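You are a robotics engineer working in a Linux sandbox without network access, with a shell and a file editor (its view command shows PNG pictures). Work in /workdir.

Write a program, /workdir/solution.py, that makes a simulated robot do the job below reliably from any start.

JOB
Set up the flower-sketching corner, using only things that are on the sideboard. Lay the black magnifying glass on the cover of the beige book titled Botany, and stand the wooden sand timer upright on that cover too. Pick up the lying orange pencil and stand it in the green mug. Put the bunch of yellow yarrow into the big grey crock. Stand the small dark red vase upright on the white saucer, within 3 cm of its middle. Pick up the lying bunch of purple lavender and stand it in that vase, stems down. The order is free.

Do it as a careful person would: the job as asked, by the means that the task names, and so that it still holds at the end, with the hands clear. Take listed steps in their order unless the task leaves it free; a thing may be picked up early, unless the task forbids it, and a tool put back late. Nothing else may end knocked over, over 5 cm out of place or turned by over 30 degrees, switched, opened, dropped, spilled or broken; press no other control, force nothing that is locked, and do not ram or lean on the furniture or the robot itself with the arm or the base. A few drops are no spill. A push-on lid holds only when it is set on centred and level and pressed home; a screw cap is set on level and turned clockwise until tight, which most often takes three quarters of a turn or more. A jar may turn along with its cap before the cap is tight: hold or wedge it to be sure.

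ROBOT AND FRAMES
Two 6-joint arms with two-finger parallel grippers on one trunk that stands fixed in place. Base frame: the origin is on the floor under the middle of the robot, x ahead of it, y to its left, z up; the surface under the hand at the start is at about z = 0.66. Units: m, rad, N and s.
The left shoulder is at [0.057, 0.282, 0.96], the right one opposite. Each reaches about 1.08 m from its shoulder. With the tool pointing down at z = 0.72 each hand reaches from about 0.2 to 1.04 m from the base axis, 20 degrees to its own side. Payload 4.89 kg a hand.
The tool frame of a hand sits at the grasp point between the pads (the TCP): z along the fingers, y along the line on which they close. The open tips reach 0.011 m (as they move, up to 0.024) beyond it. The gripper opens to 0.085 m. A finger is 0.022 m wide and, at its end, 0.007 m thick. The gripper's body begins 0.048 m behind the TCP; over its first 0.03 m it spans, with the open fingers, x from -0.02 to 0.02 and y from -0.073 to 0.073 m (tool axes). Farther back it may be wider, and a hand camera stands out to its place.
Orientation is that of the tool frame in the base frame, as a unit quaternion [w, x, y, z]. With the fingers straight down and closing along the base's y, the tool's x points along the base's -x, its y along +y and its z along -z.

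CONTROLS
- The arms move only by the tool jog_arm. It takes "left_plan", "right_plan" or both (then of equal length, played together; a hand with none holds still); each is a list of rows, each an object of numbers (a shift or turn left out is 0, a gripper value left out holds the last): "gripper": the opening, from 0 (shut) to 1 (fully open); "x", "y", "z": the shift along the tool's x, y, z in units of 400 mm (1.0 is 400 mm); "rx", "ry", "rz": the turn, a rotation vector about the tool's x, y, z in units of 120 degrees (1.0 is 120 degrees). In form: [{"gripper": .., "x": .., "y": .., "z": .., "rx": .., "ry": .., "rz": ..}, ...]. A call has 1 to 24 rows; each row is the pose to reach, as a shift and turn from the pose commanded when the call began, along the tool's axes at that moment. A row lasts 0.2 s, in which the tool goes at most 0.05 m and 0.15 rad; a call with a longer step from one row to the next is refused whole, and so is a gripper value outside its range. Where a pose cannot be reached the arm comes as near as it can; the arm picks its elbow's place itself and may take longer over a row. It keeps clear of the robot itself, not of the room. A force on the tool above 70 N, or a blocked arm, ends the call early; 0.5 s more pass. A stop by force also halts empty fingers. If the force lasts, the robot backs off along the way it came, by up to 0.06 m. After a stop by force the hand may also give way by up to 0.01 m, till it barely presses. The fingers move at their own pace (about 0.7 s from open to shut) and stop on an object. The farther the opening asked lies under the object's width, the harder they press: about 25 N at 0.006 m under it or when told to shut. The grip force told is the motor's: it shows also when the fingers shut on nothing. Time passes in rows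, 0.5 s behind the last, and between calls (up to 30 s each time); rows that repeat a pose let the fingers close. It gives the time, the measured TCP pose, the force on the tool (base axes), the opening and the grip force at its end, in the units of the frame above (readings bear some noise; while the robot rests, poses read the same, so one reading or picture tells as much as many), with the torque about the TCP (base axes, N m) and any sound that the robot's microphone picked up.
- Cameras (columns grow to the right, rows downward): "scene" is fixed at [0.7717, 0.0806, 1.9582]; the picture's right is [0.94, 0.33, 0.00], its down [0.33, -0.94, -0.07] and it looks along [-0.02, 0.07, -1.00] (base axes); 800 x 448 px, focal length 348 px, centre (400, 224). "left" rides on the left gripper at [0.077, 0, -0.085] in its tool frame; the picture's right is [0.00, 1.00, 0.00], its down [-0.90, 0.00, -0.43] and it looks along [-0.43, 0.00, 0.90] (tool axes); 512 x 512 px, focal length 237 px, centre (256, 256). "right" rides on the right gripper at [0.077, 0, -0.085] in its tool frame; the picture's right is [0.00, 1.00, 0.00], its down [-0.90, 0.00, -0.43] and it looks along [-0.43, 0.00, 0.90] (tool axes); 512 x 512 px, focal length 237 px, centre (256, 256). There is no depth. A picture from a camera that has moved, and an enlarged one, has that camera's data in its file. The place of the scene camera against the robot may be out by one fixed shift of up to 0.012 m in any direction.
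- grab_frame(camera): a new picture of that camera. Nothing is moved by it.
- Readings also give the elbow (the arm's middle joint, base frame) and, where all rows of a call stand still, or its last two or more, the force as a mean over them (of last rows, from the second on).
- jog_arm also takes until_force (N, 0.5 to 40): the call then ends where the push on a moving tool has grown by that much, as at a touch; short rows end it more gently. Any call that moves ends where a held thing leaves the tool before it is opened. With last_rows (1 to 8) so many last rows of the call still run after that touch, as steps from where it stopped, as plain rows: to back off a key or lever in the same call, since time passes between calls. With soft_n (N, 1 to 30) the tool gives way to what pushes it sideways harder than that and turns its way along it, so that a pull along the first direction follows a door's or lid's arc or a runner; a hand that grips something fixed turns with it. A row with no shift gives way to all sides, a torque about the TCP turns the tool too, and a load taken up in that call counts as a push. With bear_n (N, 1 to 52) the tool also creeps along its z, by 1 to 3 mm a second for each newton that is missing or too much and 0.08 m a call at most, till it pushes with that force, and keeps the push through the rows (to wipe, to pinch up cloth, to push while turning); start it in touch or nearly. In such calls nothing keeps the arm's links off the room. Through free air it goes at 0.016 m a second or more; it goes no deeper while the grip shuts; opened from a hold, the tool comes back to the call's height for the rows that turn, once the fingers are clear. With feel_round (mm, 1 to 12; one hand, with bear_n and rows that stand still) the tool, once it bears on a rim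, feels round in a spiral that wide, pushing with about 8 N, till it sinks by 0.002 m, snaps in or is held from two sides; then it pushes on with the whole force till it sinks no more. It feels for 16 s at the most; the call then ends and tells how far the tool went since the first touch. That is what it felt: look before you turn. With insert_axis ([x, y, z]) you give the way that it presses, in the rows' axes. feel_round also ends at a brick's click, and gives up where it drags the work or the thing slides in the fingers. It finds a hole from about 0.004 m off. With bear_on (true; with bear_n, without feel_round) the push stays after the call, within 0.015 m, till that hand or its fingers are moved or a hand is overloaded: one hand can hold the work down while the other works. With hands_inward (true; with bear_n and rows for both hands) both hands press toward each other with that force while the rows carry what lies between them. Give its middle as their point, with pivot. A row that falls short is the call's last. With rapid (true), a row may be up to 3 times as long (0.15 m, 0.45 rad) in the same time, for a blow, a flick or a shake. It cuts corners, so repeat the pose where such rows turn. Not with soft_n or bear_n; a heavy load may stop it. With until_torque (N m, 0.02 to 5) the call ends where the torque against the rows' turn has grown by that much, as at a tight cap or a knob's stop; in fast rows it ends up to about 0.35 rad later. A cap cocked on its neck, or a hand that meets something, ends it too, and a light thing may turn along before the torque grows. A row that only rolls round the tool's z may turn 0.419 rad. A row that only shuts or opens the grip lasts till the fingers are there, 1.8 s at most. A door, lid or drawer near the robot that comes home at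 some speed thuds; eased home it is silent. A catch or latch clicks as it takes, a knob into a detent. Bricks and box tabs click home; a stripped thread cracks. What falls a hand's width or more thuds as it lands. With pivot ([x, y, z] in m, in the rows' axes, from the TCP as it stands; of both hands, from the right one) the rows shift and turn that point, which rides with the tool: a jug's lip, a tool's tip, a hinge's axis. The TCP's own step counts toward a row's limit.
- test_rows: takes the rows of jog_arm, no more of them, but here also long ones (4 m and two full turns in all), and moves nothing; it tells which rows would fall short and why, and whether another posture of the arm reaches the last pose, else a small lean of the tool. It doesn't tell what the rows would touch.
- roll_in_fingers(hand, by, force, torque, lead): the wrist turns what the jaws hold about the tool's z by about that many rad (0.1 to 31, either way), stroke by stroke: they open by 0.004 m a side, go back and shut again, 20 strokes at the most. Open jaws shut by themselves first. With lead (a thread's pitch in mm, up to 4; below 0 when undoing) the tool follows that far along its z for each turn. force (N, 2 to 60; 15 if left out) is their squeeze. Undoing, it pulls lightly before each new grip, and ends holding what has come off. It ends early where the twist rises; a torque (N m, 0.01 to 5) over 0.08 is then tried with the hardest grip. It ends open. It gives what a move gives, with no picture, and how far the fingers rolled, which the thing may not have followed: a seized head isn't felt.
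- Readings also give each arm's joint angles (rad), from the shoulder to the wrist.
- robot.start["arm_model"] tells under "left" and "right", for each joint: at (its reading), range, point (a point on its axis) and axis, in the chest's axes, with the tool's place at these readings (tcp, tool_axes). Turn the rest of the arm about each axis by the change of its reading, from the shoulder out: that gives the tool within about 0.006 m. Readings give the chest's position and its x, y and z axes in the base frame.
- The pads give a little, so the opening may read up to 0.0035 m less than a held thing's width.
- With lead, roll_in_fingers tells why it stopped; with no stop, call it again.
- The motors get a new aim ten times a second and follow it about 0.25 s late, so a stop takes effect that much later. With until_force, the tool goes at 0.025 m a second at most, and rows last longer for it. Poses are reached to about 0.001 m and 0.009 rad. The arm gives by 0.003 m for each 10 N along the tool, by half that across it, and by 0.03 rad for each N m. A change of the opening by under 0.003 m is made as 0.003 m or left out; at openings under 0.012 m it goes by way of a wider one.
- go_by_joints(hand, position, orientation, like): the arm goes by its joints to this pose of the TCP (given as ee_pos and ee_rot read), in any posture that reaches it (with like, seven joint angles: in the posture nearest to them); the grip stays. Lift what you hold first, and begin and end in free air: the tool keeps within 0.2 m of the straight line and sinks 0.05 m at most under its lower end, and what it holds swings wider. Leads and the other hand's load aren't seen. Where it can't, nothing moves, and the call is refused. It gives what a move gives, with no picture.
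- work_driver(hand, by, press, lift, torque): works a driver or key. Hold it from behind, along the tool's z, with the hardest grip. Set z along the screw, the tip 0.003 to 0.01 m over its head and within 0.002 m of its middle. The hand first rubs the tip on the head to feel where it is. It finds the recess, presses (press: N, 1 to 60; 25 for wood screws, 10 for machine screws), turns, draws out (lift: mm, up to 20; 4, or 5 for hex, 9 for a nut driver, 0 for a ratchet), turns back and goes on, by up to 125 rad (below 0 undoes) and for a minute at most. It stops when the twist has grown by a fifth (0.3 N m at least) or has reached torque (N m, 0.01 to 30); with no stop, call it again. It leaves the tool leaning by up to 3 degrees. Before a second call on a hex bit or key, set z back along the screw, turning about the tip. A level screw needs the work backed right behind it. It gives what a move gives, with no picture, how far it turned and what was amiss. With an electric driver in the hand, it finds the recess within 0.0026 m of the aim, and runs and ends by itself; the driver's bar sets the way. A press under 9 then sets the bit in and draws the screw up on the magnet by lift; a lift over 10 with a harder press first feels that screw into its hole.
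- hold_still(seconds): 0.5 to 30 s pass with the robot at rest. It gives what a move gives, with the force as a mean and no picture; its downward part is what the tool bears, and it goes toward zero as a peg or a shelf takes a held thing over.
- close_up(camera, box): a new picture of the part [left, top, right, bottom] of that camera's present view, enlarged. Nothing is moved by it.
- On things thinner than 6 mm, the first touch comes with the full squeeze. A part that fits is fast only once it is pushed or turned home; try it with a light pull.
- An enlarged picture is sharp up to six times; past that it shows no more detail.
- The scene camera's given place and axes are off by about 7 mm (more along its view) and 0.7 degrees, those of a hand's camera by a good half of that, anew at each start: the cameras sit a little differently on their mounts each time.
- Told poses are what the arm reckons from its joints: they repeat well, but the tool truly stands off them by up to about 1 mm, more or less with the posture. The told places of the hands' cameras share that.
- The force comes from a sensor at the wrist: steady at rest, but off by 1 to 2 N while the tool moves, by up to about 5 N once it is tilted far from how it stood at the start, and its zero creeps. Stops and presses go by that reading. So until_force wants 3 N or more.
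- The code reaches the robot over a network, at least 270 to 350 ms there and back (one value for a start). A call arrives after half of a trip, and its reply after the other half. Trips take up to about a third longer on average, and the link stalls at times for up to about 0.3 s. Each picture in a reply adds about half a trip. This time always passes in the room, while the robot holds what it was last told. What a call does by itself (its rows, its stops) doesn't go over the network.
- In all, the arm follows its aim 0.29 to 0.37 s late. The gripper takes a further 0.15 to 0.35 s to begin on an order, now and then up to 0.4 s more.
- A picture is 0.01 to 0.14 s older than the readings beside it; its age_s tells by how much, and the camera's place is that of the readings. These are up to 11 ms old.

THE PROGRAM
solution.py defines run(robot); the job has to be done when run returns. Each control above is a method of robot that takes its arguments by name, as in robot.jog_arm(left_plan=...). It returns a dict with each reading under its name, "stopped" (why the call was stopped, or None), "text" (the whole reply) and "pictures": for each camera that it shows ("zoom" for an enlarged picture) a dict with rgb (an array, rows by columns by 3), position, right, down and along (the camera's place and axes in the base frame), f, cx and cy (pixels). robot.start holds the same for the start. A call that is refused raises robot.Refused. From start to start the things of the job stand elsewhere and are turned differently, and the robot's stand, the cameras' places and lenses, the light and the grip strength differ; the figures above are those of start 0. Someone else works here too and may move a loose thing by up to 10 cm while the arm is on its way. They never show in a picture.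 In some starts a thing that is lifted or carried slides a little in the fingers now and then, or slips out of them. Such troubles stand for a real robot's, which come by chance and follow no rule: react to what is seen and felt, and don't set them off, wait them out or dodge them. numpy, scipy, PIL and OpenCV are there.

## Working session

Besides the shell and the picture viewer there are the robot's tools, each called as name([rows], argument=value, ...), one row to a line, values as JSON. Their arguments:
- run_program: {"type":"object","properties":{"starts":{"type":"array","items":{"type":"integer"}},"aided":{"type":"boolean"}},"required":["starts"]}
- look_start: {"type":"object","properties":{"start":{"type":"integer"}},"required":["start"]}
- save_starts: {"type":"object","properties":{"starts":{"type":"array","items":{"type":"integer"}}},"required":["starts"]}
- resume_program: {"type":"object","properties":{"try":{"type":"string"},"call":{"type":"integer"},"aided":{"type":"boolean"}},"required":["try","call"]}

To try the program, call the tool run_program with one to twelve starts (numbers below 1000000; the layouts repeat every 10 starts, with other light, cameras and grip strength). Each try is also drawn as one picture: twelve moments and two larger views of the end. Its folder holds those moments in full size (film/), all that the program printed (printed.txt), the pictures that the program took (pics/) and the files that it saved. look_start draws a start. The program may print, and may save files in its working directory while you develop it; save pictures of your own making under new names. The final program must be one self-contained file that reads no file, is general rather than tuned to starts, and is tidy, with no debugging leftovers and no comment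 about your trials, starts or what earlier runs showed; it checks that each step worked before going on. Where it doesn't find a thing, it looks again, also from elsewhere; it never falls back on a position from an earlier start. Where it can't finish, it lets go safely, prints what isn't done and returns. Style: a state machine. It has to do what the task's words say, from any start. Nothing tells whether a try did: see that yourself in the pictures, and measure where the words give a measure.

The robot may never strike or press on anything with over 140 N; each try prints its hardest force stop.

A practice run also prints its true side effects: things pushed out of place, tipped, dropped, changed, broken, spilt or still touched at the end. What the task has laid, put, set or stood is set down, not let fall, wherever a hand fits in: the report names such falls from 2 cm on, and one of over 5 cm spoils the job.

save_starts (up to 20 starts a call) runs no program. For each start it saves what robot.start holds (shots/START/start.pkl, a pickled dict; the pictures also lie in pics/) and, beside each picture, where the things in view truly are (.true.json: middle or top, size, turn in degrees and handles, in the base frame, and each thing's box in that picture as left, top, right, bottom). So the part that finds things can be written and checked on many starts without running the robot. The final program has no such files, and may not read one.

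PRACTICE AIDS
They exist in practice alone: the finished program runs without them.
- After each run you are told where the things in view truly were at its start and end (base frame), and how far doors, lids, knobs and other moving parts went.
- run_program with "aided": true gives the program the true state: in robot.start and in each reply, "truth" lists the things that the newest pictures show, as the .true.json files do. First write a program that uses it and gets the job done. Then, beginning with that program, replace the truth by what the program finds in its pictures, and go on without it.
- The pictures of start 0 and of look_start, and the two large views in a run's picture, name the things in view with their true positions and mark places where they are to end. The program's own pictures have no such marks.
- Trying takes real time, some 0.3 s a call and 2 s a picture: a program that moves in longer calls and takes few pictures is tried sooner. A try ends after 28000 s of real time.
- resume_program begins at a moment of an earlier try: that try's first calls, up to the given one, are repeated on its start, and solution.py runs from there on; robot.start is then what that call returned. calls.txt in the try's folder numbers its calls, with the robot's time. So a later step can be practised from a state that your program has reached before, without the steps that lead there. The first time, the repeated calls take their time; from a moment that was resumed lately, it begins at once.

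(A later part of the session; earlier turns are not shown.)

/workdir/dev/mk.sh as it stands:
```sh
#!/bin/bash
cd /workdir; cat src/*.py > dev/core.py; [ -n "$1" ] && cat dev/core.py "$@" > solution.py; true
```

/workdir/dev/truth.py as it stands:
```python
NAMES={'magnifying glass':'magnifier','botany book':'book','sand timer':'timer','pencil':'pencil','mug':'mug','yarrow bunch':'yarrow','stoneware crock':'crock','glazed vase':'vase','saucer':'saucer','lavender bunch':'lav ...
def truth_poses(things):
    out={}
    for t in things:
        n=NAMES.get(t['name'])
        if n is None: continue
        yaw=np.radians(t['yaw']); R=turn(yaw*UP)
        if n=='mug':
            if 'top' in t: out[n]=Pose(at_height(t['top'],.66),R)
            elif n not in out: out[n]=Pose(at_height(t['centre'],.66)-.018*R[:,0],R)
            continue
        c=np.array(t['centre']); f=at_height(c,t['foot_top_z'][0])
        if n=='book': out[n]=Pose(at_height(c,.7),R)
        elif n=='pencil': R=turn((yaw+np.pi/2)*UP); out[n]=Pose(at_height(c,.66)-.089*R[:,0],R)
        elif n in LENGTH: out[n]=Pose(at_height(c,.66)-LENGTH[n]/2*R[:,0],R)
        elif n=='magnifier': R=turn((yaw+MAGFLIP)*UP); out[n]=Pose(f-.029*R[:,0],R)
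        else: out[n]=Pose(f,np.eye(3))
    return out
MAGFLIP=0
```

```bash
cd /workdir && cat src/70_job.py
```

```text
# ---------------------------------------------------------------- the job

class State(Enum):
    (SURVEY, CHOOSE, SEARCH, APPROACH, NUDGE, GRASP, CARRY, HAND_OVER, ALIGN, SET_DOWN, CHECK, RECOVER, PUT_BACK,
     REVIEW, DONE) = range(15)


LEEWAY = {"lavender": 0.002, "pencil": 0.008, "yarrow": 0.03}       # how far a lower end may be off as it goes in
LEAST_DEPTH = {"lavender": 0.05, "pencil": 0.03, "yarrow": 0.05}    # how far above its holder's floor it may be let go


class Job(Skills):
    """The state machine. Each state's method returns the next state or raises Setback."""

    FAILURES, STEPS = 6, 400

    def __init__(self, robot):
        super().__init__(robot)
        self.failures = dict.fromkeys([*HOLDER, *HOLDER.values()], 0)
        self.transfer, self.wanted, self.given_up, self.reviews = None, None, set(), 0

    def run(self):
        state = State.SURVEY
        for step in range(self.STEPS + 10):
            if step == self.STEPS:
                self.given_up.update(HOLDER)
                state = State.PUT_BACK if self.held else State.REVIEW
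            try:
                state = getattr(self, state.name.lower())()
            except Setback as setback:
                print(f"{state.name.lower()}: {setback}")
                self.wanted = setback.name if isinstance(setback, Missing) else None
                state = State.DONE if state in (State.SURVEY, State.REVIEW) else State.RECOVER
            if state is State.DONE:
                break
        for name in HOLDER:
            if self.scene is None or name not in self.scene.placed:
                print("Not done:", WORDS[name])

    def survey(self):
        """Finds the sideboard, the cameras' true places, and the things."""
        rig = self.rig
        views = [rig.view_of(camera, rig.robot.start["pictures"][camera]) for camera in ("scene", *ARMS)]
        board = find_board(views, SURFACE_HEIGHT)
        spots = [board.point(u, v) for u in np.arange(board.ends[0] - 0.15, board.ends[1], 0.12) for v in (-0.1, -0.25, -0.38)]
        spots = [spot for spot in spots if min(gap(spot, shoulder(arm)) for arm in ARMS) > 0.36]
        self.scene = Scene(board, clutter=[(*spot[:2], -1, 0.1, board.z + 0.25) for spot in spots])
        for arm in ARMS:
            self.parking[arm] = parking_posture(self.planner().space(arm, FULL_OPENING), arm, views[0].pose.p)
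        for arm in ARMS:
            views += self.sweep(arm, (0.12, 0.0, -0.12), (1.3, -1.3, 0.3))
        views += self.overview()
        rig.camera_error = calibrate(views, board)
        views = [view.corrected(rig.camera_error[view.camera]) for view in views]
        self.scene.board = board = find_board(views, SURFACE_HEIGHT)
        for name in LOOKS:
            self.note(name, views)
        places_along = [board.local(pose.p)[0] + side for pose in self.scene.things.values() for side in (-0.1, 0.1)]
        board.ends = (min(board.ends[0], *places_along), max(board.ends[1], *places_along))
        self.scene.clutter = find_clutter(views, self.scene)
        return State.CHOOSE

    def note(self, name, views):
        """Searches the views for a thing, on the top and on the book, and tells whether it was found."""
        scene, board = self.scene, self.scene.board
        heights = [BOOK_TOP] if name == "book" else [0.0, BOOK_TOP] if name in BODY else [0.0]
        for height in heights:
            pose = find_anywhere(name, views, board, board.z + height)
            if pose and name in BODY and abs(scene.support(name, pose) - pose.p[2]) > 0.001:
                pose = find_near(name, views, Pose(at_height(pose.p, scene.support(name, pose)), pose.R), 0.05)
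            if pose:
                scene.things[name] = pose
                return True
        return False

    def choose(self):
        """Picks the next thing whose holder is ready, and a way to take it there."""
        scene, present = self.scene, {arm: self.rig.joints(arm) for arm in ARMS}
        for name, holder in HOLDER.items():
            if name in scene.placed or {name, holder} & self.given_up or (holder in HOLDER and holder not in scene.placed):
                continue
            self.wanted = next((needed for needed in (name, holder) if needed not in scene.things), None)
            if self.wanted:
                return State.SEARCH
            if name not in LENGTH and scene.rests_in_place(name):
                scene.placed.add(name)
                continue
            planner, hold = Planner(scene, self.parking), "stems" if name == "yarrow" else name
            transfers = planner.transfers(name, hold, present)
            if not transfers and name in CAGE_AT:
                transfers = list(filter(None, [planner.nudge(name, hold, present)]))
            if transfers:
                self.transfer = transfers[self.failures[name] // 2 % len(transfers)]
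                scene.things[name] = self.transfer.thing
                return State.APPROACH
        return State.REVIEW

    def search(self):
        """Looks all over the sideboard for a thing that is not where it was."""
        name, scene = self.wanted, self.scene
        scene.things.pop(name, None)
        scene.placed -= {name} | {held for held in HOLDER if HOLDER[held] == name}
        views = self.overview()
        for arm in (None, *ARMS):
            if arm:
                views += self.sweep(arm, (0.3, 0.1, -0.1), (0.3, -0.6, 1.0))
            if self.note(name, views):
                scene.clutter = [tube for tube in scene.clutter
                                 if all(gap(tube, own) > own[3] + 0.03 for own in tubes_of(name, scene.things[name]))]
                return State.CHOOSE
        print(f"the {name} cannot be found")
        self.given_up.add(name)
        return State.CHOOSE

    def approach(self):
        """Takes the open hand over the thing and looks at it from there."""
        transfer, rig = self.transfer, self.rig
        name, arm = transfer.name, transfer.arm
        if not self.held:
            self.park(other(arm))
        self.go(arm, transfer.q_hover)
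        if transfer.hold == "heads":
            rig.set_opening(arm, FULL_OPENING)
            self.check_hold(other(arm))
            self.scene.things[name] = find_heads(rig.look(arm), self.scene.things[name]) or self.scene.things[name]
        else:
            rig.set_opening(arm, FULL_OPENING if rig.opening(arm) > 0.08 else GRIP[transfer.hold].opening)
            if self.relocate(name, arm) > 0.015:
                return State.CHOOSE
            self.go(arm, transfer.q_hover)
        must(rig.set_opening(arm, GRIP[transfer.hold].opening))
        return State.NUDGE if transfer.hold == "cage" else State.GRASP

    def reach_down(self):
        """Lowers the open fingers round the thing. Returns the tool's pose, or None if the thing has been moved."""
        rig, name, arm, grip = self.rig, self.transfer.name, self.transfer.arm, GRIP[self.transfer.hold]
        thing = self.scene.things[name]
        pose = thing @ self.transfer.grasp
        must(rig.move(arm, pose.backed(0.05), 0.015))
        if self.held or not is_gone(name, rig.look(arm), thing):
            if grip.tip_height is None:
                must(rig.move(arm, pose, 0.005, until_force=5))
            else:
                pose = self.feel_for_top(arm, pose, grip)
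            if self.held or not is_gone(name, rig.look(arm), thing):
                return pose
        raise Setback(f"the {name} has been moved")

    def nudge(self):
        """Pushes a bunch sideways, to where the hand has room to grasp it."""
        rig, transfer = self.rig, self.transfer
        shift = transfer.set_down.pose.p - (transfer.thing @ transfer.grasp).p
        pose = self.reach_down().shifted(shift)
        must(rig.move(transfer.arm, pose, 0.004, until_force=8))
        must(rig.move(transfer.arm, pose.shifted(-0.01 * unit(shift)), 0.005))
        must(rig.move(transfer.arm, rig.aim[transfer.arm].backed(HOVER), 0.015))
        self.scene.things[transfer.name] = self.scene.things[transfer.name].shifted(shift - 0.01 * unit(shift))
        self.relocate(transfer.name, transfer.arm)
        return State.CHOOSE

    def grasp(self):
        """Closes the fingers on the thing, has the other hand let go of it if need be, and lifts it."""
        rig, transfer = self.rig, self.transfer
        name, arm, grip = transfer.name, transfer.arm, GRIP[transfer.hold]
        pose = self.reach_down()
        self.close_on(arm, grip)
        thing = self.scene.things[name]
        if grip.gentle and not self.held:
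            thing = find_gripped(name, rig.look(arm), thing)
        transfer.grasp = thing.inverse() @ pose
        if self.held:
            self.release(other(arm))
        self.held[arm] = transfer
        self.check_hold(arm)
        must(rig.move(arm, pose.shifted(0.015 * UP), 0.005))
        must(rig.move(arm, pose.shifted(LIFT * UP), 0.014))
        self.check_hold(arm)
        return State.CARRY

    def carry(self):
        """Takes the thing to just above its place, or to where the other hand takes it over."""
        transfer = self.transfer
        name, arm = transfer.name, transfer.arm
        down = self.planner().set_down(name, transfer.hold, arm, transfer.grasp, self.rig.joints(arm))
        if down is None or transfer.hold == "heads":
            self.park(other(arm))
            down = self.planner().set_down(name, transfer.hold, arm, transfer.grasp, self.rig.joints(arm))
        if down is None:
            self.failures[name] += 1
            return State.PUT_BACK
        transfer.set_down = down
        self.go(arm, down.q_above)
        self.check_hold(arm)
        return State.HAND_OVER if transfer.hold == "stems" else State.ALIGN

    def hand_over(self):
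        name, giver = self.transfer.name, self.transfer.arm
        self.scene.things[name] = self.rig.pose(giver) @ self.transfer.grasp.inverse()
        takeover = self.planner().takeover(name, giver, self.rig.joints(giver), self.transfer.grasp)
        if takeover is None:
            raise Setback("the other hand cannot take over")
        self.transfer = takeover
        return State.APPROACH

    def align(self):
        """Sees where the holder is now, and how a long thing hangs in the fingers, and corrects for both."""
        rig, transfer = self.rig, self.transfer
        name, arm, holder = transfer.name, transfer.arm, HOLDER[transfer.name]
        views = self.watch_lower_end() if name in LENGTH else []
        for _ in range(4):
            tool, before, grasp, off = rig.pose(arm), self.scene.things[holder], transfer.grasp, 0.0
            if name in LENGTH:
                expected = tool @ grasp.inverse()
                thing, used = find_hanging(name, views, expected, tool)
                if used < (len(views) if name == "lavender" else 0):
                    raise Setback(f"the {name}'s lower end is not in sight")
                off = float(np.linalg.norm(thing.p - expected.p))
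                grasp = thing.inverse() @ tool if off > LEEWAY[name] else grasp
            self.relocate(holder, arm, views)
            shift = self.scene.things[holder].p - before.p
            down = self.planner().corrected(transfer, grasp, shift)
            transfer.grasp = grasp
            if down is None or np.linalg.norm(shift) > 0.02 or np.linalg.norm(down.above.p - tool.p) > 0.05:
                return State.CARRY
            transfer.set_down = down
            must(rig.move(arm, down.above, 0.008))
            if name not in LENGTH or max(off, np.linalg.norm(shift)) < 2 * LEEWAY[name]:
                return State.SET_DOWN
            views = [rig.look_closely(rig.look(other(arm)), corners_round(self.lower_end(), 0.12))]
        raise Setback(f"the {name} does not keep still")

    def lower_end(self):
        transfer = self.transfer
        return (self.rig.pose(transfer.arm) @ transfer.grasp.inverse()).apply([0, 0, AXIS_HEIGHT[transfer.name]])

    def watch_lower_end(self):
        """Pictures by the other hand, the last one from the side on which a thing's turn between the pads shows."""
        transfer, tool, end = self.transfer, self.rig.pose(self.transfer.arm), self.lower_end()
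        targets, views = [end + 0.04 * UP, end - 0.03 * UP], []
        if transfer.name == "lavender":
            views += self.watch(other(transfer.arm), targets, [tool.R[:, 1]], 0.55, 0.12)
        along = tool.R[:, 0 if transfer.hold == "heads" else 2]
        views += self.watch(other(transfer.arm), targets, [view.pose.p - end for view in views] or [along], 0.55, 0.12)
        if transfer.name == "lavender" and len(views) < 2:
            raise Setback("the other hand cannot get a view of the lavender")
        self.check_hold(transfer.arm)
        return views

    def set_down(self):
        """Lowers the thing till it is borne, and lets go."""
        name, arm, down = self.transfer.name, self.transfer.arm, self.transfer.set_down
        left = self.lower(arm, down.pose, 0.0 if name == "lavender" else 0.008)
        if left > LEAST_DEPTH.get(name, 0.025):
            raise Setback(f"the {name} met something on its way down")
        self.release(arm)
        return State.CHECK

    def check(self):
        """Makes sure by sight that the thing is in its place."""
        name, arm = self.transfer.name, self.transfer.arm
        if name not in LENGTH:
            pose = self.scene.things[name]
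            self.scene.things[name] = Pose(at_height(pose.p, self.scene.support(name, pose)), turn(azimuth(pose.R[:, 0]) * UP))
        if self.is_in_place(name, arm):
            self.scene.placed.add(name)
            return State.CHOOSE
        raise Missing(name)

    def is_in_place(self, name, arm):
        if name not in LENGTH:
            self.relocate(name, arm)
            return self.scene.rests_in_place(name)
        holder = self.scene.things[HOLDER[name]]
        self.scene.placed.add(name)
        seen = any(shows_in_holder(name, view, holder) for view in self.glimpses(arm, holder.p + LENGTH[name] * UP))
        self.scene.placed.discard(name)
        return seen

    def recover(self):
        """After a setback: frees the hands, and goes on with what is still held or looks for what is not."""
        rig, transfer = self.rig, self.transfer
        name = transfer.name if transfer else self.wanted
        self.failures[name] += 1
        if self.failures[name] >= self.FAILURES:
            self.given_up.add(name)
        if self.failures[name] >= 3 * self.FAILURES:
            return State.DONE
        for arm in [arm for arm in self.held if not self.holds(arm)]:
            self.scene.things[name] = rig.pose(arm) @ self.held.pop(arm).grasp.inverse()
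        self.draw_back(transfer)
        if self.held:
            self.transfer = next(iter(self.held.values()))
            return State.PUT_BACK if self.wanted or name in self.given_up or self.failures[name] % 3 == 0 else State.CARRY
        self.wanted = self.wanted or name
        return State.SEARCH

    def draw_back(self, transfer):
        """Takes the hand straight back out of a tight place."""
        rig, arm = self.rig, transfer.arm
        tool, down = rig.pose(arm), transfer.set_down
        if arm in self.held:
            if gap(tool.p, down.above.p) < 0.08 and tool.p[2] < down.above.p[2]:
                rig.move(arm, down.above, 0.008)
            elif tool.p[2] < self.scene.board.z + LIFT:
                rig.move(arm, tool.shifted(LIFT * UP), 0.01)
            return
        rig.set_opening(arm, max(rig.opening(arm), GRIP[transfer.hold].opening))
        if self.planner().space(arm, rig.opening(arm)).room(rig.joints(arm))[0] < 0.02:
            rig.move(arm, tool.backed(RETREAT), 0.012, until_force=10)

    def put_back(self):
        """Sets the held thing down on a free part of the top."""
        arm, transfer = next(iter(self.held.items()))
        self.park(other(arm))
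        down = self.planner().put_back(transfer, self.rig.joints(arm))
        if down:
            self.go(arm, down.q_above)
        self.lower(arm, down.pose if down else Pose(at_height(self.rig.pose(arm).p, self.scene.board.z), self.rig.aim[arm].R), 0.008)
        self.release(arm)
        if self.wanted:
            self.scene.things.pop(self.wanted, None)
        self.wanted = transfer.name
        return State.SEARCH

    def review(self):
        """With the hands out of the way, makes sure that all that was placed is still there."""
        scene = self.scene
        for arm in ARMS:
            self.park(arm)
        self.reviews += 1
        for name in [name for name in HOLDER if name in scene.placed and (name, True) != ("vase", "lavender" in scene.placed)]:
            try:
                there = self.is_in_place(name, None)
            except Missing:
                there = False
            if there:
                scene.placed.add(name)
            elif self.reviews < 3:
                self.wanted = name
                return State.SEARCH
            else:
                scene.placed.discard(name)
        for arm in ARMS:
            self.park(arm)
        return State.DONE


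def run(robot):
    Job(robot).run()
```

run_program(starts=[1,5], aided=true)

```text
start 1: the program crashed; ended at 40 s after 19 calls; force stops 0; side effects: none; picture: runs/026_start1/film.png
truly, at the start (base frame, m): magnifying glass middle [0.595, -0.245, 0.664], turned 53.0 degrees; botany book middle [0.773, -0.308, 0.696], turned -36.0 degrees; sand timer middle [0.749, 0.071, 0.7], turned 141.0 degrees; pencil middle [0.276, 0.091, 0.664], turned 45.0 degrees; yarrow bunch middle [0.435, 0.14, 0.678], turned -49.0 degrees; stoneware crock middle [0.902, -0.113, 0.779], turned -45.0 degrees; glazed vase middle [0.791, 0.004, 0.715], turned -107.0 degrees; saucer middle [0.504, -0.127, 0.669], turned 92.0 degrees; lavender bunch middle [0.6, 0.255, 0.671], turned 138.0 degrees
truly, at the end (base frame, m): magnifying glass middle [0.595, -0.245, 0.664], turned 53.0 degrees; botany book middle [0.773, -0.308, 0.696], turned -36.0 degrees; sand timer middle [0.749, 0.071, 0.7], turned 141.0 degrees; pencil middle [0.276, 0.091, 0.664], turned 45.0 degrees; yarrow bunch middle [0.435, 0.14, 0.678], turned -49.0 degrees; stoneware crock middle [0.902, -0.113, 0.779], turned -45.0 degrees; glazed vase middle [0.791, 0.004, 0.715], turned -107.0 degrees; saucer middle [0.504, -0.127, 0.669], turned 92.0 degrees; lavender bunch middle [0.6, 0.255, 0.671], turned 138.0 degrees; red vase top [0.791, 0.004, 0.665], turned -107.0 degrees
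CRASH 
                                         ~~~~~~~~~~~~^^^^^^
  File "solution.py", line 1365, in beneath
    return [name] + ["book"] * (abs(height - BOOK_TOP) < 0.005)
                    ~~~~~~~~~^~~~~~~~~~~~~~~~~~~~~~~~~~~~~~~~~~
TypeError: can't multiply sequence by non-int of type 'numpy.bool'


Traceback (most recent call last):
  File "solution.py", line 2132, in run
    try: JOB[0].run()
         ~~~~~~~~~~^^
  File "solution.py", line 1721, in run
    state = getattr(self, state.name.lower())()
  File "solution.py", line 2120, in g
    try: return f(s)
                ~^^^
  File "solution.py", line 1781, in choose
    transfers = planner.transfers(name, hold, present)
  File "solution.py", line 1377, in transfers
    room = self.space(arm, grip.opening, self.beneath(name)).room(q, touching=True)
                                         ~~~~~~~~~~~~^^^^^^
  File "solution.py", line 1365, in beneath
    return [name] + ["book"] * (abs(height - BOOK_TOP) < 0.005)
                    ~~~~~~~~~^~~~~~~~~~~~~~~~~~~~~~~~~~~~~~~~~~
TypeError: can't multiply sequence by non-int of type 'numpy.bool'

start 5: the program crashed; ended at 39 s after 19 calls; force stops 0; side effects: none; picture: runs/026_start5/film.png
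truly, at the start (base frame, m): magnifying glass middle [0.42, -0.177, 0.664], turned -146.0 degrees; botany book middle [0.479, -0.415, 0.696], turned -81.0 degrees; sand timer middle [0.699, -0.134, 0.7], turned -176.0 degrees; pencil middle [0.41, 0.219, 0.664], turned 0.0 degrees; yarrow bunch middle [0.557, 0.142, 0.678], turned -94.0 degrees; stoneware crock middle [0.708, -0.368, 0.779], turned -90.0 degrees; glazed vase middle [0.597, -0.21, 0.715], turned 13.0 degrees; saucer middle [0.575, -0.063, 0.669], turned 164.0 degrees; lavender bunch middle [0.764, 0.052, 0.671], turned 115.0 degrees; red vase top [0.597, -0.21, 0.665], turned 13.0 degrees
truly, at the end (base frame, m): magnifying glass middle [0.42, -0.177, 0.664], turned -146.0 degrees; botany book middle [0.479, -0.415, 0.696], turned -81.0 degrees; sand timer middle [0.699, -0.134, 0.7], turned -176.0 degrees; pencil middle [0.41, 0.219, 0.664], turned 0.0 degrees; mug top [0.768, 0.438, 0.667], turned 170.0 degrees; yarrow bunch middle [0.557, 0.142, 0.678], turned -94.0 degrees; stoneware crock middle [0.708, -0.368, 0.779], turned -90.0 degrees; glazed vase middle [0.597, -0.21, 0.715], turned 13.0 degrees; saucer middle [0.575, -0.063, 0.669], turned 164.0 degrees; lavender bunch middle [0.764, 0.052, 0.671], turned 115.0 degrees; red vase top [0.597, -0.21, 0.665], turned 13.0 degrees
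CRASH 
                                         ~~~~~~~~~~~~^^^^^^
  File "solution.py", line 1365, in beneath
    return [name] + ["book"] * (abs(height - BOOK_TOP) < 0.005)
                    ~~~~~~~~~^~~~~~~~~~~~~~~~~~~~~~~~~~~~~~~~~~
TypeError: can't multiply sequence by non-int of type 'numpy.bool'


Traceback (most recent call last):
  File "solution.py", line 2132, in run
    try: JOB[0].run()
         ~~~~~~~~~~^^
  File "solution.py", line 1721, in run
    state = getattr(self, state.name.lower())()
  File "solution.py", line 2120, in g
    try: return f(s)
                ~^^^
  File "solution.py", line 1781, in choose
    transfers = planner.transfers(name, hold, present)
  File "solution.py", line 1377, in transfers
    room = self.space(arm, grip.opening, self.beneath(name)).room(q, touching=True)
                                         ~~~~~~~~~~~~^^^^^^
  File "solution.py", line 1365, in beneath
    return [name] + ["book"] * (abs(height - BOOK_TOP) < 0.005)
                    ~~~~~~~~~^~~~~~~~~~~~~~~~~~~~~~~~~~~~~~~~~~
TypeError: can't multiply sequence by non-int of type 'numpy.bool'
```

```bash
cd /workdir && sed -i 's/return \[name\] + \["book"\] \* (abs(height - BOOK_TOP) < 0.005)/return [name, "book"] if abs(height - BOOK_TOP) < 0.005 else [name]/' src/60_grasp.py && bash dev/mk.sh dev/truth.py dev/log.py && cat runs/026_start1/log.txt | head -40; sed -i 's/raise$/pass/' dev/log.py; grep -n "CRASH" dev/log.py; bash dev/mk.sh dev/truth.py dev/log.py
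```

```text
   0.0 SURVEY None call 0
   6.5     aim_camera True
  11.6     aim_camera True
  15.0     aim_camera True
  24.2     aim_camera True
  29.3     aim_camera True
  32.7     aim_camera True
  38.4     see crock #12x13 0.52/1.00 [ 0.905 -0.113  0.66 ] 0 find_anywhere
  38.4     see book #12x13 0.72/1.00 [ 0.775 -0.31   0.7  ] -36 find_anywhere
  38.4     see saucer #12x13 0.85/1.00 [ 0.506 -0.127  0.66 ] 0 find_anywhere
  38.4     see mug #12x13 0.56/1.00 [0.483 0.392 0.66 ] 175 find_anywhere
  38.4     see vase #12x13 0.52/1.00 [0.794 0.003 0.66 ] 0 find_anywhere
  38.4     see timer #12x13 0.65/1.00 [0.75  0.071 0.66 ] 0 find_anywhere
  38.4     see magnifier #12x13 0.47/1.00 [ 0.579 -0.269  0.66 ] 53 find_anywhere
  38.4     see pencil #12x13 0.80/1.00 [0.216 0.15  0.66 ] -45 find_anywhere
  38.4     see lavender #12x13 0.60/1.00 [0.677 0.184 0.66 ] 138 find_anywhere
  38.4     see yarrow #12x13 0.43/1.00 [0.367 0.218 0.66 ] -48 find_anywhere
  38.4   end survey None cpu 27.1
  38.4 board Board(origin=array([0.4716, 0.4765, 0.66  ]), inward=array([0.7034, 0.7108, 0.    ]), depth=np.float64(0.488), ends=(np.float64(-0.8690756244756432), np.float64(0.6058190011019566)), z=0.66) clutter 18
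  38.4 CHOOSE None call 19
  38.4 Traceback (most recent call last):
  File "solution.py", line 2132, in run
    try: JOB[0].run()
         ~~~~~~~~~~^^
  File "solution.py", line 1721, in run
    state = getattr(self, state.name.lower())()
  File "solution.py", line 2120, in g
    try: return f(s)
                ~^^^
  File "solution.py", line 1781, in choose
    transfers = planner.transfers(name, hold, present)
  File "solution.py", line 1377, in transfers
    room = self.space(arm, grip.opening, self.beneath(name)).room(q, touching=True)
                                         ~~~~~~~~~~~~^^^^^^
  File "solution.py", line 1365, in beneath
    return [name] + ["book"] * (abs(height - BOOK_TOP) < 0.005)
                    ~~~~~~~~~^~~~~~~~~~~~~~~~~~~~~~~~~~~~~~~~~~
TypeError: can't multiply sequence by non-int of type 'numpy.bool'

73:    except Exception: log(traceback.format_exc()); builtins.print('CRASH',traceback.format_exc()[-300:]); pass
```

run_program(starts=[1,5], aided=true)

```text
start 1: the program ran to its end; ended at 544 s after 266 calls; force stops 0; side effects: none; picture: runs/027_start1/film.png
truly, at the start (base frame, m): magnifying glass middle [0.595, -0.245, 0.664], turned 53.0 degrees; botany book middle [0.773, -0.308, 0.696], turned -36.0 degrees; sand timer middle [0.749, 0.071, 0.7], turned 141.0 degrees; pencil middle [0.276, 0.091, 0.664], turned 45.0 degrees; yarrow bunch middle [0.435, 0.14, 0.678], turned -49.0 degrees; stoneware crock middle [0.902, -0.113, 0.779], turned -45.0 degrees; glazed vase middle [0.791, 0.004, 0.715], turned -107.0 degrees; saucer middle [0.504, -0.127, 0.669], turned 92.0 degrees; lavender bunch middle [0.6, 0.255, 0.671], turned 138.0 degrees
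truly, at the end (base frame, m): magnifying glass middle [0.748, -0.348, 0.704], turned 45.0 degrees; botany book middle [0.773, -0.308, 0.696], turned -36.0 degrees; sand timer middle [0.786, -0.257, 0.74], turned 111.0 degrees; pencil middle [0.498, 0.411, 0.742], turned 13.0 degrees; yarrow bunch middle [0.902, -0.127, 0.746], turned -143.0 degrees; stoneware crock middle [0.902, -0.113, 0.779], turned -45.0 degrees; glazed vase middle [0.504, -0.128, 0.72], turned -108.0 degrees; saucer middle [0.504, -0.127, 0.669], turned 93.0 degrees; lavender bunch middle [0.501, -0.124, 0.783], turned -126.0 degrees; red vase top [0.504, -0.128, 0.67], turned -108.0 degrees
truly, parts that move: right sideboard door turns from 0 (shut) to 100 (open) degrees: 0 at the start, 0 to 0 on the way, 0 at the end; middle sideboard door turns from 0 (shut) to 100 (open) degrees: 0 at the start, 0 to 0 on the way, 0 at the end
grasp: the magnifier has been moved

start 5: the program ran to its end; ended at 586 s after 286 calls; force stops 0; side effects: none; picture: runs/027_start5/film.png
truly, at the start (base frame, m): magnifying glass middle [0.42, -0.177, 0.664], turned -146.0 degrees; botany book middle [0.479, -0.415, 0.696], turned -81.0 degrees; sand timer middle [0.699, -0.134, 0.7], turned -176.0 degrees; pencil middle [0.41, 0.219, 0.664], turned 0.0 degrees; yarrow bunch middle [0.557, 0.142, 0.678], turned -94.0 degrees; stoneware crock middle [0.708, -0.368, 0.779], turned -90.0 degrees; glazed vase middle [0.597, -0.21, 0.715], turned 13.0 degrees; saucer middle [0.575, -0.063, 0.669], turned 164.0 degrees; lavender bunch middle [0.764, 0.052, 0.671], turned 115.0 degrees; red vase top [0.597, -0.21, 0.665], turned 13.0 degrees
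truly, at the end (base frame, m): magnifying glass middle [0.527, -0.408, 0.704], turned 165.0 degrees; botany book middle [0.479, -0.415, 0.696], turned -81.0 degrees; sand timer middle [0.425, -0.444, 0.74], turned 149.0 degrees; pencil middle [0.785, 0.446, 0.739], turned -107.0 degrees; mug top [0.768, 0.438, 0.667], turned 170.0 degrees; yarrow bunch middle [0.707, -0.359, 0.747], turned 75.0 degrees; stoneware crock middle [0.708, -0.368, 0.779], turned -90.0 degrees; glazed vase middle [0.574, -0.063, 0.72], turned 28.0 degrees; saucer middle [0.575, -0.063, 0.669], turned 164.0 degrees; lavender bunch middle [0.571, -0.057, 0.778], turned -17.0 degrees; red vase top [0.574, -0.063, 0.67], turned 28.0 degrees
truly, parts that move: right sideboard door turns from 0 (shut) to 100 (open) degrees: 0 at the start, 0 to 0 on the way, 0 at the end; middle sideboard door turns from 0 (shut) to 100 (open) degrees: 0 at the start, 0 to 0 on the way, 0 at the end
carry: stopped in row 21 (left hand): the held thing left the tool; th | grasp: stopped in row 10 (right hand): the force on the tool changed b
```

```bash
cd /workdir && cut -c1-190 runs/027_start1/log.txt | sed -n '18,400p'
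```

```text
  38.4   end survey None cpu 26.2
  38.4 board Board(origin=array([0.4712, 0.4763, 0.66  ]), inward=array([0.7033, 0.7109, 0.    ]), depth=np.float64(0.488), ends=(np.float64(-0.8692381019658463), np.float64(0.60554266378677
  38.4 CHOOSE None call 19
  38.4   plan magnifier right flip 1.0 cost 0.9 lean 0 side -1.0 down [ 0.7547 -0.3411  0.7247] cpu 0.1
  38.4 APPROACH magnifier call 19
  71.4     see magnifier #13x1 0.59/1.00 [ 0.58 -0.27  0.66] 56 find_near
  74.1   end approach ([0.595, -0.245, 0.664], 53.0, 0) cpu 0.5
  74.1 GRASP magnifier call 23
  76.0     see magnifier #14x1 0.58/1.00 [ 0.58  -0.269  0.66 ] 55 match_in_place
  79.5    ODD 27 jog_arm ['stopped in row 5 (right hand): the force on the tool changed by as much as was asked']
  82.5     feel_for_top 0.0017
  82.5     see magnifier #15x1 0.12/0.89 [ 0.574 -0.251  0.66 ] 46 match_in_place
  82.5   end grasp ([0.624, -0.161, 0.664], 54.0, 0) cpu 0.3
  82.5 SAY grasp: the magnifier has been moved
  82.5 RECOVER magnifier call 29
  84.2     grip r 35.0: 34.8/0.0
  88.0   end recover ([0.624, -0.161, 0.664], 54.0, 0) cpu 0.0
  88.0 SEARCH magnifier call 31
  92.8     see magnifier #19x4 0.53/1.00 [ 0.609 -0.186  0.66 ] 54 find_anywhere
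  92.8   end search ([0.624, -0.161, 0.664], 54.0, 0) cpu 3.1
  92.8 CHOOSE magnifier call 36
  92.8   plan magnifier right flip 1.0 cost 0.9 lean 0 side -1.0 down [ 0.7563 -0.3432  0.7247] cpu 0.1
  92.8 APPROACH magnifier call 36
 103.8     see magnifier #20x1 0.60/1.00 [ 0.61  -0.186  0.66 ] 56 find_near
 105.9   end approach ([0.624, -0.161, 0.664], 54.0, 0) cpu 0.5
 105.9 GRASP magnifier call 40
 107.8     see magnifier #21x1 0.62/1.00 [ 0.61  -0.186  0.66 ] 55 match_in_place
 111.3    ODD 44 jog_arm ['stopped in row 6 (right hand): the force on the tool changed by as much as was asked']
 114.6     feel_for_top 0.0019
 114.6     see magnifier #22x1 0.55/1.00 [ 0.61  -0.186  0.66 ] 55 match_in_place
 116.9     grip r 0.0: 7.2/30.7
 116.9     holds (True, 0.0072, 30.7)
 120.3     holds (True, 0.0072, 31.2)
 120.3   end grasp ([0.625, -0.162, 0.732], 55.0, 4) cpu 0.3
 120.3 CARRY magnifier call 49
 123.3     holds (True, 0.0072, 30.7)
 123.3   end carry ([0.748, -0.348, 0.753], 45.0, 4) cpu 0.0
 123.3 ALIGN magnifier call 50
 123.3     see book #23x1 0.62/0.66 [ 0.775 -0.31   0.7  ] -36 find_near
 125.8   end align ([0.748, -0.348, 0.753], 45.0, 4) cpu 0.9
 125.8 SET_DOWN magnifier call 52
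 130.3    ODD 55 jog_arm ['stopped in row 7 (right hand): the force on the tool changed by as much as was asked']
 132.5     holds (True, 0.0072, 30.6)
 133.8     lower (np.float64(0.0046), array([ 0. , -0.5,  0.3]), 0.0072, 31.0)
 135.3     grip r 25.2: 25.2/0.1
 137.4   end set_down ([0.748, -0.348, 0.704], 45.0, 0) cpu 0.0
 137.4 CHECK magnifier call 58
 137.4     see magnifier #24x1 0.60/1.00 [ 0.729 -0.37   0.7  ] 46 find_near
 137.4   end check ([0.748, -0.348, 0.704], 45.0, 0) cpu 0.5
 137.4 CHOOSE magnifier call 59
 137.4   plan timer right flip 1.0 cost 1.1 lean 0 side 1.0 down [ 0.7863 -0.2603  0.775 ] cpu 0.4
 137.4 APPROACH timer call 59
 147.4     see timer #25x1 0.50/1.00 [0.753 0.07  0.66 ] 0 find_near
 149.0   end approach ([0.749, 0.071, 0.7], 141.0, 0) cpu 0.1
 149.0 GRASP timer call 65
 150.9     see timer #26x1 0.44/1.00 [0.752 0.07  0.66 ] 0 match_in_place
 154.6     see timer #27x1 0.32/1.00 [0.753 0.071 0.66 ] 0 match_in_place
 156.8     grip r 0.0: 33.1/30.9
 156.8     holds (True, 0.0331, 30.9)
 160.3     holds (True, 0.0331, 30.6)
 160.3   end grasp ([0.75, 0.072, 0.771], 141.0, 1) cpu 0.1
 160.3 CARRY timer call 72
 168.1     holds (True, 0.0331, 30.5)
 168.1   end carry ([0.785, -0.258, 0.789], 111.0, 1) cpu 0.1
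 168.1 ALIGN timer call 75
 168.1     see book #28x1 0.66/0.82 [ 0.776 -0.309  0.7  ] -36 find_near
 170.7   end align ([0.787, -0.257, 0.789], 111.0, 1) cpu 1.0
 170.7 SET_DOWN timer call 77
 175.1    ODD 80 jog_arm ['stopped in row 10 (right hand): the force on the tool changed by as much as was asked']
 177.8     holds (True, 0.0331, 31.4)
 179.1     lower (np.float64(0.002), array([ 0. , -0.8,  0.8]), 0.0331, 30.8)
 180.9     grip r 51.1: 50.8/0.0
 183.0   end set_down ([0.786, -0.257, 0.74], 111.0, 0) cpu 0.0
 183.0 CHECK timer call 83
 183.0     see timer #29x1 0.19/1.00 [ 0.743 -0.354  0.7  ] -30 find_near
 183.0     see timer #31x1 0.41/0.84 [ 0.764 -0.195  0.7  ] -30 find_near
 183.0     see timer #31x2 0.31/0.94 [ 0.763 -0.194  0.7  ] -30 find_near
 186.4     grip r 85.0: 85.2/0.1
 188.1     aim_camera True
 188.1     see timer #33x1 0.27/1.00 [ 0.73  -0.366  0.7  ] -30 find_near
 188.1     see timer #33x3 0.16/1.00 [ 0.764 -0.195  0.7  ] -30 find_near
 194.8     aim_camera True
 194.8     see timer #35x1 0.32/1.00 [ 0.784 -0.251  0.7  ] -30 find_near
 194.8   end check ([0.786, -0.257, 0.74], 111.0, 0) cpu 0.7
 194.8 CHOOSE timer call 93
 194.8   plan stems right flip 1.0 cost 1.4 lean 10 side -1.0 down [0.4467 0.0826 0.8817] cpu 1.1
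 194.8 APPROACH yarrow call 93
 201.6     see yarrow #36x1 0.48/1.00 [0.367 0.217 0.66 ] -47 find_near
 204.8   end approach ([0.435, 0.14, 0.678], -49.0, 1) cpu 1.4
 204.8 GRASP yarrow call 97
 206.5     see yarrow #37x1 0.47/0.98 [0.367 0.216 0.66 ] -47 match_in_place
 210.4    ODD 101 jog_arm ['stopped in row 7 (right hand): the force on the tool changed by as much as was asked']
 214.1     feel_for_top 0.0014
 214.1     see yarrow #38x1 0.58/0.66 [0.366 0.217 0.66 ] -48 match_in_place
 216.6     grip r 52.0: 52.4/0.7
 218.1     grip r 49.0: 50.8/4.6
 219.9     grip r 52.5: 52.8/0.0
 222.1     grip r 47.6: 49.7/5.5
 224.3     grip r 51.1: 51.6/0.0
 225.9     grip r 46.2: 48.8/7.8
 225.9     see yarrow #39x1 0.60/0.61 [0.353 0.187 0.66 ] -33 match_in_place
 225.9     holds (True, 0.0488, 7.8)
 230.2     holds (True, 0.0484, 6.5)
 230.2   end grasp ([0.439, 0.129, 0.745], -32.0, 1) cpu 1.2
 230.2 CARRY yarrow call 112
 238.3     holds (True, 0.0484, 6.3)
 238.3   end carry ([0.448, 0.087, 0.871], -164.0, 91) cpu 0.3
 238.3 HAND_OVER yarrow call 114
 238.3   plan heads left flip 1.0 cost 5.4 lean 90 side -1.0 down [ 0.9031 -0.1191  0.873 ] cpu 0.1
 238.3 APPROACH yarrow call 114
 243.2     holds (True, 0.0484, 6.2)
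 243.2     see heads #40x1 0.67/1.00 [0.44  0.088 0.959] -105 find_heads
 245.0   end approach ([0.448, 0.087, 0.872], -164.0, 91) cpu 0.1
 245.0 GRASP yarrow call 118
 252.4     grip l 36.0: 38.0/4.8
 254.2     grip l 39.5: 40.4/0.1
 255.8     grip l 34.6: 37.2/6.6
 257.5     grip r 66.8: 66.8/0.1
 259.6     holds (True, 0.0364, 4.6)
 263.1     holds (True, 0.0364, 4.2)
 263.1   end grasp ([0.448, 0.086, 0.942], -153.0, 91) cpu 0.0
 263.1 CARRY yarrow call 127
 275.5     holds (True, 0.0364, 4.4)
 275.5   end carry ([0.892, -0.108, 1.041], 157.0, 88) cpu 0.1
 275.5 ALIGN yarrow call 130
 277.1     grip r 85.0: 85.2/0.1
 281.7     aim_camera True
 281.7     holds (True, 0.0364, 4.6)
 281.7     see end #42x1 0.57/1.00 [-0.189 -0.007  0.   ] 0 find_hanging
 281.7     hang 1 shift in tool [-11.    0.1  -4.4] turn 0.2 eyes [array([-0.16, -0.2 ,  0.16])]
 281.7     see crock #42x1 0.38/0.88 [ 0.902 -0.113  0.66 ] 0 find_near
 284.1   end align ([0.89, -0.108, 1.041], 157.0, 88) cpu 0.6
 284.1 SET_DOWN yarrow call 135
 304.4     lower (np.float64(-0.0065), array([-0.8, -0.4,  0.2]), 0.0364, 4.4)
 306.1     grip l 54.4: 54.9/0.2
 308.2   end set_down ([0.902, -0.127, 0.746], -143.0, 126) cpu 0.0
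 308.2 CHECK yarrow call 142
 308.2     area yellow scene #45 2.1
 308.2   end check ([0.902, -0.127, 0.746], -143.0, 126) cpu 0.1
 308.2 CHOOSE yarrow call 145
 308.2   plan vase right flip 1.0 cost 1.3 lean 20 side -1.0 down [ 0.5058 -0.1271  0.774 ] cpu 0.1
 308.2 APPROACH vase call 145
 324.4     see vase #46x1 0.46/1.00 [0.79  0.002 0.66 ] 0 find_near
 326.5   end approach ([0.791, 0.004, 0.715], -107.0, 0) cpu 0.3
 326.5 GRASP vase call 153
 328.2     see vase #47x1 0.35/1.00 [0.787 0.003 0.66 ] 0 match_in_place
 331.6     see vase #48x1 0.29/1.00 [0.789 0.003 0.66 ] 0 match_in_place
 333.9     grip r 0.0: 35.6/31.0
 333.9     holds (True, 0.0356, 31.0)
 337.4     holds (True, 0.0356, 30.7)
 337.4   end grasp ([0.791, 0.0, 0.784], -108.0, 1) cpu 0.1
 337.4 CARRY vase call 160
 340.9     holds (True, 0.0356, 31.3)
 340.9   end carry ([0.506, -0.128, 0.764], -108.0, 1) cpu 0.0
 340.9 ALIGN vase call 161
 340.9     see saucer #49x1 0.57/1.00 [ 0.504 -0.128  0.66 ] 0 find_near
 342.6   end align ([0.504, -0.129, 0.764], -108.0, 1) cpu 0.1
 342.6 SET_DOWN vase call 163
 346.6    ODD 166 jog_arm ['stopped in row 11 (right hand): the force on the tool changed by as much as was asked']
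 349.6     holds (True, 0.0356, 30.9)
 350.9     lower (np.float64(-0.0013), array([-1.6, -0.6,  0.4]), 0.0356, 30.7)
 352.4     grip r 53.6: 54.0/0.0
 354.5   end set_down ([0.504, -0.128, 0.72], -108.0, 0) cpu 0.0
 354.5 CHECK vase call 169
 354.5     see vase #50x1 0.55/1.00 [ 0.501 -0.129  0.667] 0 find_near
 354.5   end check ([0.504, -0.128, 0.72], -108.0, 0) cpu 0.1
 354.5 CHOOSE vase call 170
 354.5   plan lavender left flip 1.0 cost 3.3 lean 10 side -1.0 down [ 0.4944 -0.1172  0.8378] cpu 0.1
 354.5 APPROACH lavender call 170
 368.0     see lavender #51x1 0.72/1.00 [0.676 0.185 0.66 ] 139 find_near
 370.3   end approach ([0.6, 0.255, 0.671], 138.0, 2) cpu 0.9
 370.3 GRASP lavender call 176
 372.1     see lavender #52x1 0.73/0.95 [0.676 0.185 0.66 ] 138 match_in_place
 375.6    ODD 180 jog_arm ['stopped in row 7 (left hand): the force on the tool changed by as much as was asked']
 379.0     feel_for_top 0.0013
 379.0     see lavender #53x1 0.72/0.75 [0.678 0.183 0.66 ] 138 match_in_place
 381.2     grip l 45.0: 47.2/5.1
 383.0     grip l 48.5: 49.7/0.5
 384.6     grip l 43.6: 46.8/7.5
 384.6     see lavender #54x1 0.79/0.65 [0.679 0.182 0.66 ] 139 match_in_place
 384.6     holds (True, 0.0468, 7.5)
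 388.8     holds (True, 0.0464, 7.9)
 388.8   end grasp ([0.6, 0.253, 0.74], 139.0, 2) cpu 0.7
 388.8 CARRY lavender call 188
 401.7     holds (True, 0.0464, 7.7)
 401.7   end carry ([0.498, -0.127, 0.91], -39.0, 89) cpu 0.1
 401.7 ALIGN lavender call 191
 403.5     grip r 85.0: 84.8/0.1
 407.4     aim_camera True
 417.0     aim_camera True
 417.0     holds (True, 0.0464, 7.4)
 417.0     see end #58x1 0.51/1.00 [-0.173  0.003  0.   ] -1 find_hanging
 417.0     see end #58x1 0.54/1.00 [-0.167 -0.008  0.   ] 2 find_hanging
 417.0     hang 2 shift in tool [-0.7 -3.2  7.8] turn 2.4 eyes [array([ 0.09, -0.19,  0.19]), array([-0.33, -0.01,  0.26])]
 417.0     see vase #58x2 0.57/1.00 [ 0.504 -0.13   0.667] 0 find_near
 419.9     see end #60x1 0.51/1.00 [-0.168  0.     0.   ] 0 find_hanging
 419.9     hang 1 shift in tool [ 0.4 -0.  -0. ] turn 0.2 eyes [array([-0.34, -0.02,  0.26])]
 419.9     see vase #60x1 0.64/0.98 [ 0.504 -0.129  0.667] 0 find_near
 422.4   end align ([0.5, -0.124, 0.911], -74.0, 87) cpu 1.5
 422.4 SET_DOWN lavender call 204
 432.1    ODD 208 jog_arm ['stopped in row 6 (left hand): the force on the tool changed by as much as was asked']
 434.2     holds (True, 0.0464, 7.4)
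 435.5     lower (np.float64(0.0049), array([-2.8, -0.7,  0.3]), 0.0464, 7.2)
 437.0     grip l 64.4: 64.4/0.0
 439.1   end set_down ([0.501, -0.124, 0.783], -126.0, 87) cpu 0.0
 439.1 CHECK lavender call 211
 439.1     area purple left #61 17.3
 439.1   end check ([0.501, -0.124, 0.783], -126.0, 87) cpu 0.0
 439.1 CHOOSE lavender call 212
 439.1   plan pencil right flip 1.0 cost 2.8 lean 0 side -1.0 down [0.4832 0.3968 0.7818] cpu 0.3
 439.1 APPROACH pencil call 212
 457.8     see pencil #62x1 0.86/1.00 [0.344 0.027 0.66 ] 135 find_near
 460.5   end approach ([0.276, 0.091, 0.664], 45.0, 90) cpu 0.9
 460.5 GRASP pencil call 219
 462.4     see pencil #63x1 0.84/1.00 [0.345 0.026 0.66 ] 135 match_in_place
 465.9    ODD 223 jog_arm ['stopped in row 7 (right hand): the force on the tool changed by as much as was asked']
 469.3     feel_for_top 0.0015
 469.3     see pencil #64x1 0.82/0.99 [0.345 0.027 0.66 ] 135 match_in_place
 471.6     grip r 0.0: 8.5/30.6
 471.6     holds (True, 0.0085, 30.6)
 475.1     holds (True, 0.0085, 31.1)
 475.1   end grasp ([0.278, 0.092, 0.733], 44.0, 90) cpu 0.3
 475.1 CARRY pencil call 228
 482.4     holds (True, 0.0085, 30.3)
 482.4   end carry ([0.49, 0.407, 0.874], -30.0, 17) cpu 0.1
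 482.4 ALIGN pencil call 230
 484.0     grip l 85.0: 85.2/0.2
 486.8     aim_camera True
 486.8     holds (True, 0.0085, 30.4)
 486.8     see pend #66x1 0.71/0.93 [-0.126 -0.     0.   ] 0 find_hanging
 486.8     hang 1 shift in tool [ 8.9  0.8 -1.1] turn 0.2 eyes [array([-0.15,  0.04,  0.26])]
 486.8     see mug #66x1 0.54/1.00 [0.481 0.393 0.66 ] -175 find_near
 490.0   end align ([0.491, 0.408, 0.882], -30.0, 17) cpu 1.1
 490.0 SET_DOWN pencil call 235
 502.6     lower (np.float64(-0.0078), array([-1.4,  1.9, -1.5]), 0.0085, 30.5)
 504.1     grip r 26.5: 26.8/0.0
 506.2   end set_down ([0.498, 0.411, 0.742], 13.0, 35) cpu 0.0
 506.2 CHECK pencil call 241
 506.2     area orange scene #69 3.4
 506.2   end check ([0.498, 0.411, 0.742], 13.0, 35) cpu 0.1
 506.2 CHOOSE pencil call 244
 506.2   plan pencil right flip 1.0 cost 2.8 lean 0 side -1.0 down [0.4838 0.3966 0.7904] cpu 0.0
 506.2 REVIEW pencil call 244
 520.9     see magnifier #71x1 0.75/1.00 [ 0.729 -0.37   0.7  ] 45 find_near
 520.9     see timer #73x1 0.28/1.00 [ 0.801 -0.228  0.7  ] -30 find_near
 525.1     grip r 85.0: 85.2/0.1
 529.7     aim_camera True
 529.7     see timer #75x1 0.24/1.00 [ 0.836 -0.295  0.7  ] -30 find_near
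 529.7     see timer #75x2 0.24/1.00 [ 0.788 -0.259  0.7  ] -30 find_near
 535.5     aim_camera True
 535.5     see timer #77x1 0.32/1.00 [ 0.787 -0.253  0.7  ] -30 find_near
 535.5     area yellow scene #79 2.1
 535.5     area purple scene #81 7.0
 535.5     area orange scene #83 3.8
 544.1   end review ([0.498, 0.411, 0.742], 13.0, 35) cpu 1.3
```

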